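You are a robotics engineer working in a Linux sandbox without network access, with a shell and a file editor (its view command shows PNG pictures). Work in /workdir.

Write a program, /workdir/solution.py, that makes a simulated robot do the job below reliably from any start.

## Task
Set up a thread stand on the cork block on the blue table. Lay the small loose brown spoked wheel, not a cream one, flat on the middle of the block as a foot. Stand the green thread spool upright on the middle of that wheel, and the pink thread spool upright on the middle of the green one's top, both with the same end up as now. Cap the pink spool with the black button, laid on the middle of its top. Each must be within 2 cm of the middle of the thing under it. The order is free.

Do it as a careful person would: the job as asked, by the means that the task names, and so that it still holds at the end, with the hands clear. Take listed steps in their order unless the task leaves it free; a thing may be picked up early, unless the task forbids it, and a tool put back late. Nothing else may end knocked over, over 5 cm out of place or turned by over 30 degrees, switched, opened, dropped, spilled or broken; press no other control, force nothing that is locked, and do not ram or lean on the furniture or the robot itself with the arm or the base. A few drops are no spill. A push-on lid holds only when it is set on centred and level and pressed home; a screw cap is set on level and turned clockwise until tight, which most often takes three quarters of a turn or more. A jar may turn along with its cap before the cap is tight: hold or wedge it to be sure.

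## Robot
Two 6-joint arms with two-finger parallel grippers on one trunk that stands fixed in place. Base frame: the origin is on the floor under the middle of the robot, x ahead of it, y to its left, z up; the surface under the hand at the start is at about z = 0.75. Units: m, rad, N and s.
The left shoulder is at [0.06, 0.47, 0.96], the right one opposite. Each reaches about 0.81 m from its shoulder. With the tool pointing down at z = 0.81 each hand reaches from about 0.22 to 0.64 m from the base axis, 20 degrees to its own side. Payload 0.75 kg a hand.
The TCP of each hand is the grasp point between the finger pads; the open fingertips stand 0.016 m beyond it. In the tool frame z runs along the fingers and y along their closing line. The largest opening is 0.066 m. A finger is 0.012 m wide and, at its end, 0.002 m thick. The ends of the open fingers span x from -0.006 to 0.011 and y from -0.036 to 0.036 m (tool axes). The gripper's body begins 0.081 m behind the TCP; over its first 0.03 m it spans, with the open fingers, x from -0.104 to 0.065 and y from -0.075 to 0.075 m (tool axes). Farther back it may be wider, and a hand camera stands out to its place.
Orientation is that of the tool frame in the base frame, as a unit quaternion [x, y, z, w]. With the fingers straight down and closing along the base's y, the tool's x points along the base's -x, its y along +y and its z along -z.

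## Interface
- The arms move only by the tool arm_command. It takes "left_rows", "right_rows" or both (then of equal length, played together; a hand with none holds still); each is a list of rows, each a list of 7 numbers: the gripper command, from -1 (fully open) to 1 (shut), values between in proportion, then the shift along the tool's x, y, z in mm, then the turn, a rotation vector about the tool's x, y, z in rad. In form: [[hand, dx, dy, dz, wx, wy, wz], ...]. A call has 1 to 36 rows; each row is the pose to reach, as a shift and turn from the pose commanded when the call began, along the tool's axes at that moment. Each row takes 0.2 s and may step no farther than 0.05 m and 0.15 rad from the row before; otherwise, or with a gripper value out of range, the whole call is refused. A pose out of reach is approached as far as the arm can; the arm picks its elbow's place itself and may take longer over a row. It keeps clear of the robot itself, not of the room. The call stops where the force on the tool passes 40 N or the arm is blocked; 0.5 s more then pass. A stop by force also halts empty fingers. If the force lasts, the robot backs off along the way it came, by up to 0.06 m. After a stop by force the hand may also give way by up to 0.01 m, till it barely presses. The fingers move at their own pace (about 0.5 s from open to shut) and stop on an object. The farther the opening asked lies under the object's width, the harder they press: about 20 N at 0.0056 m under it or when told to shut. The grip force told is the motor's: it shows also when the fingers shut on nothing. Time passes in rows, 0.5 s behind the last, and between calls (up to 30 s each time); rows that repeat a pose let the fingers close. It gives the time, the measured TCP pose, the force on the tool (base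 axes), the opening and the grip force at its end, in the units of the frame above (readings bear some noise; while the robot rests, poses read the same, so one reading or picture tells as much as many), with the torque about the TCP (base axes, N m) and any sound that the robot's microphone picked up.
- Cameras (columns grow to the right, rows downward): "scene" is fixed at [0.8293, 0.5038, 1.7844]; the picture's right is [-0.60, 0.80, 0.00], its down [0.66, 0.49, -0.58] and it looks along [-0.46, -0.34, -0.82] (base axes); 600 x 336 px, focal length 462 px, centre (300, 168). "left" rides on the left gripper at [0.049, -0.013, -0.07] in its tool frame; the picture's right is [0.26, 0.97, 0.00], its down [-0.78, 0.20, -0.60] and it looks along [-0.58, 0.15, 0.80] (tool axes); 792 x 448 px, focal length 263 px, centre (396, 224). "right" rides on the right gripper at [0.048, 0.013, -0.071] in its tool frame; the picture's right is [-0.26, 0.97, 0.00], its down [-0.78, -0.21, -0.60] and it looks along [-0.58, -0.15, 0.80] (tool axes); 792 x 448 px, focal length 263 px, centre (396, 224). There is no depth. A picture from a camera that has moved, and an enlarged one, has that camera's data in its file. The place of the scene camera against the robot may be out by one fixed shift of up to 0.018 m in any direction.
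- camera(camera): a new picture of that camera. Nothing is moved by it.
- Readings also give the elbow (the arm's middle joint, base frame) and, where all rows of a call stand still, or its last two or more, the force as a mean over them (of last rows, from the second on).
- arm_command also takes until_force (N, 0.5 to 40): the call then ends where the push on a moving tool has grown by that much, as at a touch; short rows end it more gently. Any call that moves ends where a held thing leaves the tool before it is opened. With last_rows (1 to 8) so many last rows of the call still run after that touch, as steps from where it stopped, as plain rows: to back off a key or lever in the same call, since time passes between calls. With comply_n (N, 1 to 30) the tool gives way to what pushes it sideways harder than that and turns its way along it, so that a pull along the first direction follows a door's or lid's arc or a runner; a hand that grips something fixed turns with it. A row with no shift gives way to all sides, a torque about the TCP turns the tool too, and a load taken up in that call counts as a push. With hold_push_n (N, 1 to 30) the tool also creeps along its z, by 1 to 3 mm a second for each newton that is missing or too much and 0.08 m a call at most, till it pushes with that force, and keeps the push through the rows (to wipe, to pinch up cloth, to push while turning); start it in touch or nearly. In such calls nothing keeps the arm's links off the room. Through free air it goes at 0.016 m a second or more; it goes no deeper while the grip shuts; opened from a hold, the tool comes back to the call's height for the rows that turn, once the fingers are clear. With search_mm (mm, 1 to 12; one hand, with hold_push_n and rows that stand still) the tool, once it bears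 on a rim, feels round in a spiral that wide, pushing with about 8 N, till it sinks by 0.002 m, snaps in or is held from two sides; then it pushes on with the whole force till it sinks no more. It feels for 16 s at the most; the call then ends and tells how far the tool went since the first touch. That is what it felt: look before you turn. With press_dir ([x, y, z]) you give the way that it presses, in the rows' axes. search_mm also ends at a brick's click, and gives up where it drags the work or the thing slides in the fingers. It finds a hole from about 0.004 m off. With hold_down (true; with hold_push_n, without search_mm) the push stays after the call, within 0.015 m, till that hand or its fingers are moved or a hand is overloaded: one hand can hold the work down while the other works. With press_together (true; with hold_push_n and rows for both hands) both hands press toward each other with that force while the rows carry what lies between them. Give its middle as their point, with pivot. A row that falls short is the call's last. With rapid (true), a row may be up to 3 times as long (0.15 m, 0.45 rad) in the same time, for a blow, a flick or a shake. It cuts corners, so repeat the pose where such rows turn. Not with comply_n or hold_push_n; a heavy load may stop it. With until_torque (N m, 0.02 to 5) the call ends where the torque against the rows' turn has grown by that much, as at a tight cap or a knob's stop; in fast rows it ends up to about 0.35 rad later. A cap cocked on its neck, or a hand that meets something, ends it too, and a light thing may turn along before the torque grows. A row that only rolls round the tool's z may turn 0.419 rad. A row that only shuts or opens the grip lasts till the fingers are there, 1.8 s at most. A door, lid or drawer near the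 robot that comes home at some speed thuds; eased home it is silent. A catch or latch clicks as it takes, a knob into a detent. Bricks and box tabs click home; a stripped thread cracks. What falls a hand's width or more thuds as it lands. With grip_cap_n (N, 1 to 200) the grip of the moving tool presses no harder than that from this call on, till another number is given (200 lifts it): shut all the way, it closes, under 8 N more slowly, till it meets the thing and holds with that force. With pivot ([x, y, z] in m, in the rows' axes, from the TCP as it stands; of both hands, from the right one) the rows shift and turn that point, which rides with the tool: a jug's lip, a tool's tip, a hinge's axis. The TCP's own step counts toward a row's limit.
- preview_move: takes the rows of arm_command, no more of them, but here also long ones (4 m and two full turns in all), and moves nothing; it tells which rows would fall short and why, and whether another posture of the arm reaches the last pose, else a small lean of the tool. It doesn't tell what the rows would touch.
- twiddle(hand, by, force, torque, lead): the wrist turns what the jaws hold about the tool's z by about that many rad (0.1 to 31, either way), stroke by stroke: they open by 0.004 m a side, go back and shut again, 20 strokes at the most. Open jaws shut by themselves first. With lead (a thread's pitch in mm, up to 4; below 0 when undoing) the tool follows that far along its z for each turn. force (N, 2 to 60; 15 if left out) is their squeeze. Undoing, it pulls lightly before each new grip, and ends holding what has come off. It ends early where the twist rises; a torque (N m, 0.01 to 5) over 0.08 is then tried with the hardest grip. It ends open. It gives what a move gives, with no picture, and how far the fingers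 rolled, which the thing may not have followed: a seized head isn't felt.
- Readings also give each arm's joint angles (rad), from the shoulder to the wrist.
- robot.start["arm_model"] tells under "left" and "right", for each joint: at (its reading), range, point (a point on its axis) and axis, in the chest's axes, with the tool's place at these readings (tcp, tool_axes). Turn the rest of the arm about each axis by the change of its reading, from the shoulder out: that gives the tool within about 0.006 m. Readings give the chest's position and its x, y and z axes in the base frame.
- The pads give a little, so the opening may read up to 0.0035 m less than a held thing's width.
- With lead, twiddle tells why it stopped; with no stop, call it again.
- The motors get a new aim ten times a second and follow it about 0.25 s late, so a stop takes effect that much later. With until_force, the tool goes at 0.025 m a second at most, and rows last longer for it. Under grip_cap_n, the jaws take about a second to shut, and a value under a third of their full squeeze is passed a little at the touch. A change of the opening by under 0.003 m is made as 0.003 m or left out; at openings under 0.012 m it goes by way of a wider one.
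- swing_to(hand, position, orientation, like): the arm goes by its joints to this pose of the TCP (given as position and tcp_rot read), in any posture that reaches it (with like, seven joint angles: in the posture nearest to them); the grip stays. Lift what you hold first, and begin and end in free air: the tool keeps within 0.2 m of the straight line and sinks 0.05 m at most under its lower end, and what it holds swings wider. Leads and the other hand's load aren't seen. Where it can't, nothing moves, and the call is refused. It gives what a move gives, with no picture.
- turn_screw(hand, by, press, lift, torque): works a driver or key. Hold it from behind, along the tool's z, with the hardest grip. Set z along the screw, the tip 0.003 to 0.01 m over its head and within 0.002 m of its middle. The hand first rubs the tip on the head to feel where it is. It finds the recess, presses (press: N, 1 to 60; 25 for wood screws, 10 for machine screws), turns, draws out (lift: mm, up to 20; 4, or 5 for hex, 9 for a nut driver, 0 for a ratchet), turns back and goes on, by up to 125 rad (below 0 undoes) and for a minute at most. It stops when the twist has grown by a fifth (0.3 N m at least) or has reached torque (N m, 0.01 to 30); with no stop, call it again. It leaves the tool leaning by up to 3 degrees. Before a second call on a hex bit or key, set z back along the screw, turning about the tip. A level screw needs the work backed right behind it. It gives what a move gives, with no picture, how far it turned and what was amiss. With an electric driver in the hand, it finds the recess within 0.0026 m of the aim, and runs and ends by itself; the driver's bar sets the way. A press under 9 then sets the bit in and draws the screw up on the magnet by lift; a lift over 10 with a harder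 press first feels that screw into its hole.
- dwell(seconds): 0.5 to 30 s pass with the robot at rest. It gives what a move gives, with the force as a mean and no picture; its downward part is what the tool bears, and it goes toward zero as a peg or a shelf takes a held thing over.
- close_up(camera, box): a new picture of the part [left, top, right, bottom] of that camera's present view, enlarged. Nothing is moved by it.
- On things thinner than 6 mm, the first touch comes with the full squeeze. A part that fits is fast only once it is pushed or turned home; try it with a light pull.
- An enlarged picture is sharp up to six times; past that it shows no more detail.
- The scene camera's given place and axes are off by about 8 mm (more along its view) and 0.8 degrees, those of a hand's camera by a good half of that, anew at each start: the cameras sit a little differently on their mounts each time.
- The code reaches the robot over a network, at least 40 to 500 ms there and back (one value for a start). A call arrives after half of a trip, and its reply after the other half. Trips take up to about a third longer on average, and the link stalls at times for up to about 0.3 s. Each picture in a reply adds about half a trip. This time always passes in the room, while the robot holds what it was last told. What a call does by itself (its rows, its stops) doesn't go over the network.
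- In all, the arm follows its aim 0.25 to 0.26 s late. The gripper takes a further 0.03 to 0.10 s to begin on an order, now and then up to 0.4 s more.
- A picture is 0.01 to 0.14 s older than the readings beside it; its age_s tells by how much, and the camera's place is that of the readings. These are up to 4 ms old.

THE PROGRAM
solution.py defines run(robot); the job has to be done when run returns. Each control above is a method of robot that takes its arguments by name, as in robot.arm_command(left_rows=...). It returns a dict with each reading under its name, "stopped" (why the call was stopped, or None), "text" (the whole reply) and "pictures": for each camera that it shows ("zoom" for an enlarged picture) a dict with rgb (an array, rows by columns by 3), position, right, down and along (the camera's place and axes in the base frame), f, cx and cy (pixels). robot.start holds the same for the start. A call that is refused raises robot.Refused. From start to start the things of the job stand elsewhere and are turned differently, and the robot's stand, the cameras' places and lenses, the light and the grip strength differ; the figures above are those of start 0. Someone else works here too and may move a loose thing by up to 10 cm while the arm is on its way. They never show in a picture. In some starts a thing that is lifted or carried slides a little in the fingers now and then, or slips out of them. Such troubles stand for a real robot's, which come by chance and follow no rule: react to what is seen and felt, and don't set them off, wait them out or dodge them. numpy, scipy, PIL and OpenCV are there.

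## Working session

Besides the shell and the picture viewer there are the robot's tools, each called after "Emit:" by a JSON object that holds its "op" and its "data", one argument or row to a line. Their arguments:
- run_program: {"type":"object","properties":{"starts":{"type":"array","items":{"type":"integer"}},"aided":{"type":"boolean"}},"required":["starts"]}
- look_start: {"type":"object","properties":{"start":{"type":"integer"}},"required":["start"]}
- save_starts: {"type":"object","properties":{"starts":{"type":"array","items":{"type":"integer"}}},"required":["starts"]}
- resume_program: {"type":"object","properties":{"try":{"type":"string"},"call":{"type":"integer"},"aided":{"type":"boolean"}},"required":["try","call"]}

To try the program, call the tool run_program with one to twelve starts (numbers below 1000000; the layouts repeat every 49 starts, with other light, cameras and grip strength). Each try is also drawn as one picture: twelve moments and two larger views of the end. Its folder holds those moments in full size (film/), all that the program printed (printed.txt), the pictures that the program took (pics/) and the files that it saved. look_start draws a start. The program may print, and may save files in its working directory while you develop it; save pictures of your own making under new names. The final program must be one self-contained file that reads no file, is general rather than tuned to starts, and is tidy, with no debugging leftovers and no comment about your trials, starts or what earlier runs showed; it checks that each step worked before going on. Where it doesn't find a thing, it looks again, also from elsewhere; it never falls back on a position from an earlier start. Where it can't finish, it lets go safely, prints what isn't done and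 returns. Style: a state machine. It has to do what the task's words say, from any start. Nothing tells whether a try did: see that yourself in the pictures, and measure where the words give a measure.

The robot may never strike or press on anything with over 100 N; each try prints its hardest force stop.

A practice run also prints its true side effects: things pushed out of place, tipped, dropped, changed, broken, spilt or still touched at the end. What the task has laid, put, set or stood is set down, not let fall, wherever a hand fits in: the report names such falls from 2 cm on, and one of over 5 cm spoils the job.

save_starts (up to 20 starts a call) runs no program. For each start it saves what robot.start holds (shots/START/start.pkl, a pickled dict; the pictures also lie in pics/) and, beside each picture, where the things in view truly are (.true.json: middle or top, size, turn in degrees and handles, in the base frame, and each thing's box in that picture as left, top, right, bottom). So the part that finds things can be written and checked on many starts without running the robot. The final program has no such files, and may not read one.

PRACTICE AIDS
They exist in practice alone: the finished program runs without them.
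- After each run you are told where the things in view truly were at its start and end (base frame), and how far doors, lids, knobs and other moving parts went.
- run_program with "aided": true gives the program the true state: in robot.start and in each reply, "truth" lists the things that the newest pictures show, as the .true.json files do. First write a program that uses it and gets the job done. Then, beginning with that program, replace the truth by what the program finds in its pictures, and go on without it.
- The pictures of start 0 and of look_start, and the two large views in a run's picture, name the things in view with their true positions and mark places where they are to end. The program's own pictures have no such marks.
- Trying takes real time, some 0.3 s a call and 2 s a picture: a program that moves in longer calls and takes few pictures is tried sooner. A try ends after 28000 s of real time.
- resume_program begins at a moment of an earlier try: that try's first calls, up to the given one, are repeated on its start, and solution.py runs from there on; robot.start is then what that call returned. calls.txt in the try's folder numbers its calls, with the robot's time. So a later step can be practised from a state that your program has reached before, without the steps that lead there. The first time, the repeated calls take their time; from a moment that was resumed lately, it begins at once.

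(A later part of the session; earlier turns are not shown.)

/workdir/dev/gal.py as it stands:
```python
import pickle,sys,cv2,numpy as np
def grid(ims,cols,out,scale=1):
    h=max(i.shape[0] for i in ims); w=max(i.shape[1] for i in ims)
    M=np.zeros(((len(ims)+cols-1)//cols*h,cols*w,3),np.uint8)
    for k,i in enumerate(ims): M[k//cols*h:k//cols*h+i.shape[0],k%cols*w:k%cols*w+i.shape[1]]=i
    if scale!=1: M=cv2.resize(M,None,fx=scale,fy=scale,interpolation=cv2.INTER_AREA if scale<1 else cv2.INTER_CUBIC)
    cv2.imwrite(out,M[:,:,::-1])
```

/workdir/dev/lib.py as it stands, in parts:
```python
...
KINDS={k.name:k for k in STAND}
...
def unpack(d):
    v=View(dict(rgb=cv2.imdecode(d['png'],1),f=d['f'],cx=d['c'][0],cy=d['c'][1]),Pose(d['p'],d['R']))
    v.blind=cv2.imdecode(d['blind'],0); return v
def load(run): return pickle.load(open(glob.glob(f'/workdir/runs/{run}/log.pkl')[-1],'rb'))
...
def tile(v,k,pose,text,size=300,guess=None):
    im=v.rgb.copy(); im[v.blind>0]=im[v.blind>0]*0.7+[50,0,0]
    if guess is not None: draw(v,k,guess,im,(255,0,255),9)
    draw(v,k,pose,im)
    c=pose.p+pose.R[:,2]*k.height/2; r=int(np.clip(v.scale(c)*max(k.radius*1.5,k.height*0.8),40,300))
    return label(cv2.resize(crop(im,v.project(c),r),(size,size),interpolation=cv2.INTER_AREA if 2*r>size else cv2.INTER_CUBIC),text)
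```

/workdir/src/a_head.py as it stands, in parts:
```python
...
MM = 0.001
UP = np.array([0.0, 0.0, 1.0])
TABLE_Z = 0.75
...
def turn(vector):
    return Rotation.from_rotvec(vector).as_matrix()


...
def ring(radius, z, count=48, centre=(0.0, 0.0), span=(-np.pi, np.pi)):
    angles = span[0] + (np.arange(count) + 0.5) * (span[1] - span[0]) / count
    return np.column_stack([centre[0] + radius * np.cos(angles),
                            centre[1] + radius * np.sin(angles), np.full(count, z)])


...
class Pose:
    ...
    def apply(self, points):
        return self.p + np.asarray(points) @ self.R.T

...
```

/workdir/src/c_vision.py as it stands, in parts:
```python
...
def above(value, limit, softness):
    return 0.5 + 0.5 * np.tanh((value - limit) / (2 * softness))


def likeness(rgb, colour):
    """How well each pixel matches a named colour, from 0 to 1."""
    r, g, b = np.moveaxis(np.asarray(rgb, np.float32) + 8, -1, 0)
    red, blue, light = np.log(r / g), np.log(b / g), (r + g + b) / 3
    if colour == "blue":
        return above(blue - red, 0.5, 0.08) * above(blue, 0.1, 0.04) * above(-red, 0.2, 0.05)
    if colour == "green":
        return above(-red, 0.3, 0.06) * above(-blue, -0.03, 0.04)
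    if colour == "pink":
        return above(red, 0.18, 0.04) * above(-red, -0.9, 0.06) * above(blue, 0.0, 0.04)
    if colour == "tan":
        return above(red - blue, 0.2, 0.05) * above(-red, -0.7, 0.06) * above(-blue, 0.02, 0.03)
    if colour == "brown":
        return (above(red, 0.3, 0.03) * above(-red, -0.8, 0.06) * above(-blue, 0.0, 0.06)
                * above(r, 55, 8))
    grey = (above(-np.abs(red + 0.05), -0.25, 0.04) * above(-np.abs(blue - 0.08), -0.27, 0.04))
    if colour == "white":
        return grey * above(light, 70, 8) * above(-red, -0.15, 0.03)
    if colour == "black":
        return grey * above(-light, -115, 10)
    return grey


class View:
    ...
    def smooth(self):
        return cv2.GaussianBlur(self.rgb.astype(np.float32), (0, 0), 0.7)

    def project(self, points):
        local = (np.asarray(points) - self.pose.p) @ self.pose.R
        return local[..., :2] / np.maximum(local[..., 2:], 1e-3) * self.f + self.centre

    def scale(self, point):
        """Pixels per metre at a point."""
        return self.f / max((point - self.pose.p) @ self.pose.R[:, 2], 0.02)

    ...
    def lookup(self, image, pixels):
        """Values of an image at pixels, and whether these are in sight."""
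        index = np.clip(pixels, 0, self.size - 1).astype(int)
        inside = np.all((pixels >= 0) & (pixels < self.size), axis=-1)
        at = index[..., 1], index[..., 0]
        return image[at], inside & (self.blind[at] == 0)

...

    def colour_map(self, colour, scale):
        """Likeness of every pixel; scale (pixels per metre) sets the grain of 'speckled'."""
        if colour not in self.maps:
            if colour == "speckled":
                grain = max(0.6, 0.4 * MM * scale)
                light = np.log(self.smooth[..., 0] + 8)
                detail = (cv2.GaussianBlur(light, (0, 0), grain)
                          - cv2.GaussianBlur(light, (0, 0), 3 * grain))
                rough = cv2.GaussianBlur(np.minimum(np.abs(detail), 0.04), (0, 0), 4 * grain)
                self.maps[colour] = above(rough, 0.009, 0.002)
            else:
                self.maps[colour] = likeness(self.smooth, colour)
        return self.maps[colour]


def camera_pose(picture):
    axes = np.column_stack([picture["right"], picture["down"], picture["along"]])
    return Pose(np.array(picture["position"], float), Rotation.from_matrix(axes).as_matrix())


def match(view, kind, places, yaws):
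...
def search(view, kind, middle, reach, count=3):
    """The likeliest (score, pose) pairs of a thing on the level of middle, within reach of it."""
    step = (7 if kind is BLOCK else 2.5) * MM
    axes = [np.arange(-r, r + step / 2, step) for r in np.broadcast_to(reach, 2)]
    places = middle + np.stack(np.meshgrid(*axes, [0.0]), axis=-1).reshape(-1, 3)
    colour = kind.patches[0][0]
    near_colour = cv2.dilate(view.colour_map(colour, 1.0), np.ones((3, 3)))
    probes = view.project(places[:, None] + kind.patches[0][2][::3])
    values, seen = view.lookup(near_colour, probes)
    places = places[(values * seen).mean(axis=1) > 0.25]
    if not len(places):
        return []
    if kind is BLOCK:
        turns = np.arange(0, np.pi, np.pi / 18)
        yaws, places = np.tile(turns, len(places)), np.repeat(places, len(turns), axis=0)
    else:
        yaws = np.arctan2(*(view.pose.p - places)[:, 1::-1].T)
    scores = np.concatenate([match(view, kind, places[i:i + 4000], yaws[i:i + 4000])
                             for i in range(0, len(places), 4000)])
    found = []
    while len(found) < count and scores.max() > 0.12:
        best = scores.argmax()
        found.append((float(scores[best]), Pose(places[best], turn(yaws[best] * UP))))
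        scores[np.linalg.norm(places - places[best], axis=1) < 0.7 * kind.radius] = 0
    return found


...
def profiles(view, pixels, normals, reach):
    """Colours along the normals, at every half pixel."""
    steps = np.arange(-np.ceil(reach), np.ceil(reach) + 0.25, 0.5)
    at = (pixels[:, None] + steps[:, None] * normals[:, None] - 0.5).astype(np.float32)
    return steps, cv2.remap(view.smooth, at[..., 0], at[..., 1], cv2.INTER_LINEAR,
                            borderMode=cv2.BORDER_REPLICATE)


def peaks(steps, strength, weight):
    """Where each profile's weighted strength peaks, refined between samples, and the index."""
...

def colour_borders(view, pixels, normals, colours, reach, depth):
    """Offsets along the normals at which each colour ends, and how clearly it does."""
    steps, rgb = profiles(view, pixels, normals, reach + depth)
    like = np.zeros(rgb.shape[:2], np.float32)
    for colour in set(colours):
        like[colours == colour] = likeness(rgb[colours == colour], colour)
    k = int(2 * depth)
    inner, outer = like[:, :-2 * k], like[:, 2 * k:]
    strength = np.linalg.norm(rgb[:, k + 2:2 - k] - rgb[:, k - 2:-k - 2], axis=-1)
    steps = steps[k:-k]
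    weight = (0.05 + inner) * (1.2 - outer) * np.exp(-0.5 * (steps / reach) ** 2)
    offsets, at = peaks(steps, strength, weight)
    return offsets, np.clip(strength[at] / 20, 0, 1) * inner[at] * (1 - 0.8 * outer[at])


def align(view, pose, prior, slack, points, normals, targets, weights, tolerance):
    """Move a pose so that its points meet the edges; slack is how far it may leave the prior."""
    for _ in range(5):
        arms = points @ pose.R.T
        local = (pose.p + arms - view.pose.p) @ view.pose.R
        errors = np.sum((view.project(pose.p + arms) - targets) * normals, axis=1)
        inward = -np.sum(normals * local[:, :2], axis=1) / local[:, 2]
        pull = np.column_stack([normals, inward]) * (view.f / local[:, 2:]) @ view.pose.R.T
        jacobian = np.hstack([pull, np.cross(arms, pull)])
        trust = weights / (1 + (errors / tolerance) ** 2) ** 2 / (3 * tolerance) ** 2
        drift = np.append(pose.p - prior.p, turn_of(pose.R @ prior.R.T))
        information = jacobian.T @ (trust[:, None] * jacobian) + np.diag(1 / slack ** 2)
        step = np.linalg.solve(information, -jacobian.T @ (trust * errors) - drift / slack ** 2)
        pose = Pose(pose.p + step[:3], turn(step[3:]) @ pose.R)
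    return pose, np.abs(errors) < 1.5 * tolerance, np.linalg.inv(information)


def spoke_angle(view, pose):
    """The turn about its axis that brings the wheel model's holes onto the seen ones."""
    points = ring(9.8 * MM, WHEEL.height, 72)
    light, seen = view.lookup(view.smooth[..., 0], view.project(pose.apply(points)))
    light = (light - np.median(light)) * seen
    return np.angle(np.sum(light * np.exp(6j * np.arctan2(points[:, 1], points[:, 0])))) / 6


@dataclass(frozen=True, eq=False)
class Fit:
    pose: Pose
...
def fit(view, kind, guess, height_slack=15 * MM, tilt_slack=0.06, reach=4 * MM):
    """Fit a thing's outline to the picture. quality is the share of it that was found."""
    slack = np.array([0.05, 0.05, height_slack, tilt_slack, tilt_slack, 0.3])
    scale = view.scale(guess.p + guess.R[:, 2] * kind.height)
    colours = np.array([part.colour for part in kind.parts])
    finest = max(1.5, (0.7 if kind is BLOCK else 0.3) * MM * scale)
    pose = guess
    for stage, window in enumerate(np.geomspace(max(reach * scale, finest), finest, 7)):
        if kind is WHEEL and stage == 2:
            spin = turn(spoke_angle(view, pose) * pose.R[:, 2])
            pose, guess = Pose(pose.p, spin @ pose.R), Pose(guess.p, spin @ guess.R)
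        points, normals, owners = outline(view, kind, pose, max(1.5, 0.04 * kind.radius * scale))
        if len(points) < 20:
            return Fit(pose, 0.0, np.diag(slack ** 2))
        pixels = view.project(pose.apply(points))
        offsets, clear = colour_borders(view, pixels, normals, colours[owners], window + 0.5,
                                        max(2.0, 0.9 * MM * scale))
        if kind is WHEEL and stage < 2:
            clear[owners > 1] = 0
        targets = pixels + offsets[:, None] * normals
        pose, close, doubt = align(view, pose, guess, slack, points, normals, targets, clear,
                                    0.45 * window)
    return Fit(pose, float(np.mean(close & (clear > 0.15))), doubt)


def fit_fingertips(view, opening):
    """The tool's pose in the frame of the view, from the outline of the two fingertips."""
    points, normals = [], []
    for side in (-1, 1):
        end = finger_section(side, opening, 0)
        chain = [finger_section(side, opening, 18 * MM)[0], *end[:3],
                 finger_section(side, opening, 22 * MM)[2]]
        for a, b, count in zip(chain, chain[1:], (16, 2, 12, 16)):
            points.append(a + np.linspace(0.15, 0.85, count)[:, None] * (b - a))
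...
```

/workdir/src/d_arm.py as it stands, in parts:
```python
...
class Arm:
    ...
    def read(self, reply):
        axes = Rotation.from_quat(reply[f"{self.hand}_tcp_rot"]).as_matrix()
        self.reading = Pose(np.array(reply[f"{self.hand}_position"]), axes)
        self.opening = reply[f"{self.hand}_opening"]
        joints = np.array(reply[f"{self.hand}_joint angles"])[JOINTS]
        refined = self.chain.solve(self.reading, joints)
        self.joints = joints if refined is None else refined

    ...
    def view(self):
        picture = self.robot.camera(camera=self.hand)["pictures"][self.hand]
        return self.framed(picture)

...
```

```bash
cd /workdir && cat > src/b_models.py <<'EOF'


# ----------------------------------------------------------------------------- the things

@dataclass(frozen=True, eq=False)
class Part:
    """A convex piece of a thing, or a hole in it, whose outline is a border of its colour."""
    points: np.ndarray
    colour: str
    hole: bool = False


@dataclass(frozen=True, eq=False)
class Kind:
    """A solid model, with its origin in the middle of its underside.

    Its footprint is a rectangle of these half sides, widened by the radius. parts run from
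    the top down. patches are (colour, wanted, points), with x toward the camera for round
    things; they say which colours to expect on and around the thing.
    """
    name: str
    radius: float
    height: float
    parts: tuple = ()
    patches: tuple = ()
    half: tuple = (0.0, 0.0)

    @property
    def thin(self):
        return self.height < 10 * MM

    @property
    def size(self):
        return self.radius + float(np.hypot(*self.half))

    @cached_property
    def hull(self):
        return np.vstack([part.points for part in self.parts])

    def middle(self, pose):
        return pose.apply(self.height / 2 * UP)

    def top(self, pose):
        return pose.apply(self.height * UP)

    def distance(self, pose, points):
        """How far points are from the thing, taken as a column that reaches down to the floor."""
        local = (points - pose.p) @ pose.R
        aside = np.linalg.norm(np.maximum(np.abs(local[..., :2]) - self.half, 0), axis=-1)
        return np.maximum(aside - self.radius, local[..., 2] - self.height)


def surround(radius, height, count=16):
    """Points just outside the outline of a cylinder that is seen from +x and above."""
    points = ring(radius, 0.0, count)
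    points[:, 2] = height * np.clip(0.5 - 1.5 * points[:, 0] / radius, 0, 1)
    return points


SPOKE_PITCH = 9.7 * MM


def make_wheel():
    radius, height = 15.4 * MM, 3 * MM
    holes = [ring(3.95 * MM, height, 24)]
    holes += [ring(2.73 * MM, height, 24, centre) for centre in ring(SPOKE_PITCH, 0, 6)[:, :2]]
    parts = [Part(ring(radius, height, 96), "brown")] + [Part(h, "brown", True) for h in holes]
    face = np.vstack([ring(13.8 * MM, height, 16), ring(5.5 * MM, height, 8)])
    patches = [("brown", True, face),
               ("hollow", True, ring(1.5 * MM, height, 4)),
               ("hollow", True, np.vstack([ring(SPOKE_PITCH, height, 25), ring(MM, height, 15)])),
               ("hollow", False, face)]
    return Kind("brown wheel", radius, height, tuple(parts), tuple(patches))


def make_spool(name, thread, flange):
    radius, height, core, neck = 14.03 * MM, 43.2 * MM, 12.62 * MM, 7.8 * MM
    foot = np.vstack([ring(radius - 1.1 * MM, 0, 96), ring(radius, 1.1 * MM, 96),
                      ring(radius, 4.05 * MM, 96)])
    parts = [Part(foot * [1, 1, -1] + height * UP, flange),
             Part(ring(3.4 * MM, height, 24), flange, True),
             Part(np.vstack([ring(core, neck, 96), ring(core, height - neck, 96)]), thread),
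             Part(foot, flange)]
    front = np.vstack([ring(core, z * MM, 7, span=(-1.2, 1.2)) for z in (10, 16, 22)])
    patches = [(flange, True, np.vstack([ring(r * MM, height, 10) for r in (7, 12)])),
               (thread, True, front),
               (thread, False, surround(19 * MM, height)),
               ("hollow", True, np.vstack([ring(MM, height, 4)]))]
    return Kind(name, radius, height, tuple(parts), tuple(patches))


def make_button(radius=10.7 * MM, bead=1.7 * MM):
    height = 4 * MM
    rim = np.vstack([ring(radius - bead + bead * np.cos(a), height / 2 + bead * np.sin(a), 64)
                     for a in np.linspace(-1.4, 1.4, 9)])
    patches = [("black", True, ring(9 * MM, 0.8 * height, 16)),
               ("grey", True, ring(5 * MM, 0.6 * height, 8)),
               ("black", False, surround(14.5 * MM, height))]
    return Kind("black button", radius, height, (Part(rim, "black"),), tuple(patches))


def make_block():
    half, height, bead = np.array([52.0, 28.0]) * MM, 30 * MM, 3 * MM
    ball = np.vstack([ring(bead * np.cos(a), bead * np.sin(a), 12)
                      for a in np.linspace(-1.5, 1.5, 7)])
    corners = [[i * half[0], j * half[1], z]
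               for i in (-1, 1) for j in (-1, 1) for z in (bead, height - bead)]
    top = np.array([[x, y, height] for x in np.linspace(-49, 49, 7) * MM
                    for y in np.linspace(-25, 25, 4) * MM])
    x, y = half + 10 * MM
    border = [[u, s * y] for u in np.linspace(-x, x, 6) for s in (-1, 1)]
    border += [[s * x, v] for v in np.linspace(-y, y, 5)[1:-1] for s in (-1, 1)]
    around = np.array([[u, v, z] for u, v in border for z in (0, height)])
    patches = [("tan", True, top), ("speckled", True, top), ("tan", False, around)]
    parts = (Part(np.vstack([corner + ball for corner in corners]), "tan"),)
    return Kind("cork block", bead, height, parts, tuple(patches), tuple(half))


BLOCK = make_block()
WHEEL = make_wheel()
GREEN = make_spool("green spool", "green", "tan")
PINK = make_spool("pink spool", "pink", "white")
BUTTON = make_button()
STAND = (BLOCK, WHEEL, GREEN, PINK, BUTTON)

DECK = Kind("robot's deck", 0.0, 0.083, half=(0.275, 0.6))
DECK_POSE = Pose(np.array([-0.1, 0.0, TABLE_Z]))

TIP_Z = 16 * MM
TIP_X = 3.8 * MM
TIP_HALF_WIDTH = 5 * MM
FULL_OPENING = 66 * MM


def finger_section(side, opening, rise):
    """Corners of a finger, rise behind its end, in the tool frame.

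    In order: outer and inner corner on the camera's side, inner and outer one on the far side.
    """
    inner = opening / 2 + 0.093 * rise
    outer = opening / 2 + 1.55 * MM + 0.46 * rise
    near = TIP_X + TIP_HALF_WIDTH + 0.19 * rise
    far = TIP_X - TIP_HALF_WIDTH - 0.35 * rise
    corners = [(near, outer), (near, inner), (far, inner), (far, outer)]
    return np.array([[x, side * y, TIP_Z - rise] for x, y in corners])


def lattice(*spans):
    """Points 12 mm or less apart in a box, given by its (low, high) in mm along each axis."""
    axes = [np.linspace(low, high, int((high - low) / 12) + 2) * MM for low, high in spans]
    return np.stack(np.meshgrid(*axes), axis=-1).reshape(-1, 3)


def hand_points(opening):
    """Points that fill the fingers, the gripper's body and its camera, in the tool frame."""
    fingers = [finger_section(side, opening, rise * MM)
               for side in (-1, 1) for rise in range(0, 91, 6)]
    return np.vstack([*fingers, lattice((-104, 65), (-75, 75), (-104, -81)),
                      lattice((30, 80), (-36, 36), (-81, -58))])
EOF
python - <<'EOF'
s=open('/workdir/src/c_vision.py').read()
old=s[s.index('    if colour == "tan":'):s.index('    grey = (above')]
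new='''    if colour == "tan":
        warm = above(red - blue, 0.2, 0.05) * above(-red, -0.7, 0.06) * above(-blue, 0.02, 0.03)
        return np.maximum(warm, above(r, 250, 3) * above(g, 235, 5))
    if colour == "brown":
        return (above(red - blue, 0.4, 0.05) * above(red, 0.15, 0.03) * above(-red, -0.8, 0.06)
                * above(-blue, 0.0, 0.06))
'''
s=s.replace(old,new)
old=s[s.index('    def colour_map('):s.index('def camera_pose')]
new='''    def colour_map(self, colour, scale):
        """Likeness of every pixel; scale (pixels per metre) sets the size of specks and holes."""
        if colour not in self.maps:
            light = np.log(self.smooth[..., 0] + 8)
            if colour == "speckled":
                grain = max(0.6, 0.4 * MM * scale)
                detail = (cv2.GaussianBlur(light, (0, 0), grain)
                          - cv2.GaussianBlur(light, (0, 0), 3 * grain))
                rough = cv2.GaussianBlur(np.minimum(np.abs(detail), 0.04), (0, 0), 4 * grain)
                self.maps[colour] = above(rough, 0.009, 0.002)
            elif colour == "hollow":
                plug = np.ones((2 * int(6 * MM * scale) + 1,) * 2, np.uint8)
                depth = cv2.morphologyEx(light, cv2.MORPH_BLACKHAT, plug)
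                self.maps[colour] = above(depth, 0.35, 0.08)
            else:
                self.maps[colour] = likeness(self.smooth, colour)
        return self.maps[colour]


'''
s=s.replace(old,new)
s=s.replace("< 0.7 * kind.radius]","< 0.7 * kind.size]").replace("0.04 * kind.radius * scale","0.04 * kind.size * scale")
s=s.replace("step = (7 if kind is BLOCK else 2.5) * MM","step = (7 if kind is BLOCK else 2) * MM")
old=s[s.index('def colour_borders('):s.index('def align(')]
new='''def colour_borders(view, pixels, normals, colours, reach, depth):
    """Offsets along the normals at which each colour ends, and how clearly it does.

    The wheel is hardly browner than cork and the button mirrors the table, so their
    borders are taken where red falls and where blue rises.
    """
    steps, rgb = profiles(view, pixels, normals, reach + depth)
    k = int(2 * depth)
    change = rgb[:, k + 2:2 - k] - rgb[:, k - 2:-k - 2]
    if colours[0] == "brown":
        strength, fitting = -change[..., 0], likeness(rgb[:, :-2 * k], "brown")
    elif colours[0] == "black":
        blue = rgb[..., 2] + 8
        strength, fitting = change[..., 2], above(blue[:, 2 * k:] / blue[:, :-2 * k], 1.2, 0.1)
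    else:
        like = np.zeros(rgb.shape[:2], np.float32)
        for colour in set(colours):
            like[colours == colour] = likeness(rgb[colours == colour], colour)
        strength = np.linalg.norm(change, axis=-1)
        fitting = like[:, :-2 * k] * (1 - 0.8 * like[:, 2 * k:])
    steps = steps[k:-k]
    offsets, at = peaks(steps, strength, (0.03 + fitting) * np.exp(-0.5 * (steps / reach) ** 2))
    return offsets, np.clip(strength[at] / 20, 0, 1) * fitting[at]


'''
s=s.replace(old,new)
old=s[s.index('def spoke_angle('):s.index('@dataclass(frozen=True, eq=False)\nclass Fit')]
new='''def with_spokes(view, pose):
    """The wheel's pose, spun so that the model's holes lie on the seen ones."""
    points = ring(SPOKE_PITCH, WHEEL.height, 72)
    red, seen = view.lookup(view.smooth[..., 0], view.project(pose.apply(points)))
    face = view.lookup(view.smooth[..., 0], view.project(pose.apply(WHEEL.patches[0][2])))[0]
    odd = np.abs(red - np.median(face))
    wave = np.sum((odd - odd.mean()) * seen * np.exp(6j * np.arctan2(points[:, 1], points[:, 0])))
    return Pose(pose.p, pose.R @ turn(np.angle(wave) / 6 * UP))


'''
s=s.replace(old,new)
s=s.replace('''        if kind is WHEEL and stage == 2:
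            spin = turn(spoke_angle(view, pose) * pose.R[:, 2])
            pose, guess = Pose(pose.p, spin @ pose.R), Pose(guess.p, spin @ guess.R)
''','').replace('''        if kind is WHEEL and stage < 2:
            clear[owners > 1] = 0
''','').replace("    pose = guess\n    for stage, window in enumerate(np.geomspace(max(reach * scale, finest), finest, 7)):","    if kind is WHEEL:\n        guess, reach = with_spokes(view, guess), min(reach, 2.5 * MM)\n    pose = guess\n    for window in np.geomspace(max(reach * scale, finest), finest, 7):")
s=s.replace("scale = view.scale(guess.p + guess.R[:, 2] * kind.height)","scale = view.scale(kind.top(guess))")
s=s.replace('''def fit_fingertips(''','''def locate(view, kind, near, reach, **slack):
    """The best fit of a thing that rests at about the height of near, within reach, or None."""
    best, merit = None, 0.2
    for score, guess in search(view, kind, near, reach):
        if score > merit:
            seen = fit(view, kind, guess, reach=(8 if kind is BLOCK else 4) * MM, **slack)
            believable = abs(seen.pose.p[2] - near[2]) < 30 * MM and seen.pose.tilt < 0.3
            if believable and seen.quality > 0.55 and score * seen.quality > merit:
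                best, merit = seen, score * seen.quality
    return best


def fit_fingertips(''')
open('/workdir/src/c_vision.py','w').write(s)
EOF
cd dev && cat > refit.py <<'EOF'
from lib import *
import re
ims=[]
for run in sys.argv[1].split(','):
  L=load(run)
  for i,f in enumerate(L['fits']):
    t=f"{i} {f['tag']} | {f['kind']}"
    if re.search(sys.argv[2],t) and 'png' in f['view']:
        v=unpack(f['view']); k=KINDS[f['kind']]; g=Pose(*f['guess'])
        r=fit(v,k,g,*f['a'],**f['k']); c=search(v,k,g.p,0.015)
        print(t,'q %.2f -> %.2f'%(f['q'],r.quality),'d',(r.pose.p-f['pose'][0])*1000,'cam',(r.pose.p-v.pose.p)@v.pose.R*1000,'tilt',np.degrees(r.pose.R[:2,2]),'search',[round(s,2) for s,p in c])
        ims.append(tile(v,k,r.pose,f"{i} {f['tag'][:26]} q{r.quality:.2f}",260))
grid(ims[:30],6,'/workdir/view/m0.png')
EOF
python refit.py 007_start0 '(black button|brown wheel)$'
```

```text
0 hover brown wheel | brown wheel q 1.00 -> 0.62 d [-0.19  0.3   1.78] cam [ -4.44 -97.22 181.09] tilt [1.1  0.49] search [0.72, 0.19]
1 hover brown wheel | brown wheel q 1.00 -> 0.56 d [ 0.04 -0.05 -0.09] cam [ -4.65 -97.92 182.98] tilt [2.9  2.02] search [0.69, 0.29]
2 look brown wheel 60 | brown wheel q 1.00 -> 1.00 d [ 0.04 -0.04 -0.05] cam [  4.68 -53.51 147.99] tilt [-0.13 -0.05] search [0.7, 0.18, 0.18]
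3 look brown wheel 15 | brown wheel q 1.00 -> 0.56 d [ 0.06 -0.04 -0.05] cam [  4.62 -31.64 110.02] tilt [-0.72 -0.16] search [0.7, 0.25, 0.15]
4 look brown wheel 4 | brown wheel q 1.00 -> 0.58 d [ 0.06 -0.04 -0.02] cam [  4.03 -24.07 103.  ] tilt [-0.82 -0.28] search [0.76, 0.21, 0.19]
5 down brown wheel | brown wheel q 1.00 -> 0.56 d [ 0.07 -0.06 -0.06] cam [  3.59 -21.54  99.77] tilt [-0.57 -0.08] search [0.75, 0.31, 0.19]
6 grip brown wheel | brown wheel q 1.00 -> 0.52 d [ 0.13 -0.12 -0.18] cam [  3.93 -21.41  99.7 ] tilt [-0.52 -0.13] search [0.68, 0.17, 0.16]
7 lift brown wheel | brown wheel q 0.95 -> 0.51 d [-0.05  0.02  0.25] cam [  3.91 -21.34  99.51] tilt [-0.14 -0.5 ] search [0.66, 0.28, 0.13]
8 carry brown wheel | brown wheel q 0.60 -> 0.48 d [ 0.44 -0.05  0.41] cam [  3.9  -21.44 100.06] tilt [-0.2   0.78] search [0.29, 0.24, 0.18]
10 over brown wheel 12 | brown wheel q 0.36 -> 0.40 d [ 0.52 -0.04  0.88] cam [  3.9  -21.11  99.69] tilt [ 2.13 -1.51] search [0.22, 0.17, 0.13]
12 over brown wheel 4 | brown wheel q 0.54 -> 0.43 d [ 0.33 -0.09 -0.14] cam [  3.91 -21.53 100.15] tilt [ 3.72 -2.42] search [0.63, 0.23, 0.17]
14 set brown wheel | brown wheel q 0.93 -> 0.42 d [ 0.23 -0.09 -0.48] cam [  3.95 -21.49 100.29] tilt [ 3.35 -0.59] search [0.65, 0.34, 0.24]
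15 set brown wheel | brown wheel q 0.92 -> 0.52 d [ 0.09 -0.04 -0.25] cam [  3.93 -23.28 101.86] tilt [-0.02  1.87] search [0.75, 0.31, 0.17]
17 retreat brown wheel | brown wheel q 0.07 -> 0.49 d [-2.55 -2.58 -2.48] cam [  1.25 -42.82 154.58] tilt [-0.06  1.44] search [0.69, 0.14, 0.13]
28 carry green spool | brown wheel q 0.07 -> 0.10 d [2.24 0.29 0.25] cam [  8.2  -82.4  135.76] tilt [ 4.4  -0.04] search [0.75, 0.25, 0.14]
30 over green spool 12 | brown wheel q 0.87 -> 0.66 d [ 0.33 -0.12 -1.  ] cam [  5.72 -48.44 126.59] tilt [-0.1   0.19] search [0.3, 0.13]
32 over green spool 4 | brown wheel q 0.68 -> 0.77 d [ 0.34 -0.19 -1.16] cam [  5.4  -43.23 120.25] tilt [-0.08  0.21] search [0.17]
56 hover black button | black button q 0.98 -> 0.96 d [ 1.4  -1.27 -3.35] cam [  15.67 -122.76  227.64] tilt [-0.16 -0.06] search [0.78, 0.18, 0.17]
57 hover black button | black button q 0.85 -> 1.00 d [-2.41  2.31  4.74] cam [  15.57 -121.19  225.13] tilt [ 0.34 -0.23] search [0.83, 0.22, 0.19]
58 look black button 60 | black button q 0.87 -> 0.94 d [-2.04  2.31  2.99] cam [  0.74 -52.94 139.21] tilt [-0.4  0.2] search [0.9, 0.41, 0.22]
59 look black button 15 | black button q 0.91 -> 0.95 d [-1.57  1.78  1.71] cam [ -0.14 -32.56 103.26] tilt [-0.83  1.44] search [0.81, 0.23, 0.22]
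60 look black button 4 | black button q 0.88 -> 0.85 d [-1.72  1.67  1.61] cam [  4.56 -26.54  96.3 ] tilt [-0.62  1.79] search [0.84, 0.23, 0.21]
61 down black button | black button q 0.89 -> 0.89 d [-1.11  0.9   0.44] cam [  4.75 -26.35  94.59] tilt [-0.96  1.97] search [0.77, 0.22, 0.2]
62 grip black button | black button q 0.92 -> 0.96 d [-1.41  1.39  1.11] cam [  5.48 -26.18  94.26] tilt [-1.09  1.69] search [0.84, 0.27, 0.25]
63 lift black button | black button q 0.83 -> 0.97 d [-1.63  1.58  1.4 ] cam [  5.46 -26.12  93.85] tilt [-0.72  1.23] search [0.83, 0.26, 0.21]
64 carry black button | black button q 0.98 -> 1.00 d [ 1.17 -0.57 -1.24] cam [  5.43 -26.1   93.84] tilt [-3.46  3.26] search [0.77, 0.47, 0.27]
67 over black button 12 | black button q 0.98 -> 1.00 d [ 1.12 -0.5  -1.35] cam [  5.44 -26.13  93.95] tilt [-0.46  0.9 ] search [0.71, 0.33, 0.31]
69 over black button 4 | black button q 0.98 -> 1.00 d [ 1.11 -0.49 -1.34] cam [  5.44 -26.09  93.85] tilt [-0.46  0.11] search [0.74, 0.34, 0.33]
71 set black button | black button q 0.99 -> 1.00 d [ 1.14 -0.52 -1.39] cam [  5.44 -26.14  93.95] tilt [-0.3   0.35] search [0.76, 0.34, 0.34]
72 set black button | black button q 0.92 -> 0.91 d [ 1.07 -0.47 -1.31] cam [  5.12 -26.46  93.97] tilt [-1.24  0.79] search [0.87, 0.37, 0.35]
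74 retreat black button | black button q 0.91 -> 0.97 d [ 1.7  -0.95 -2.48] cam [  0.4  -54.04 156.43] tilt [-1.08  0.84] search [0.94, 0.36, 0.35]
```

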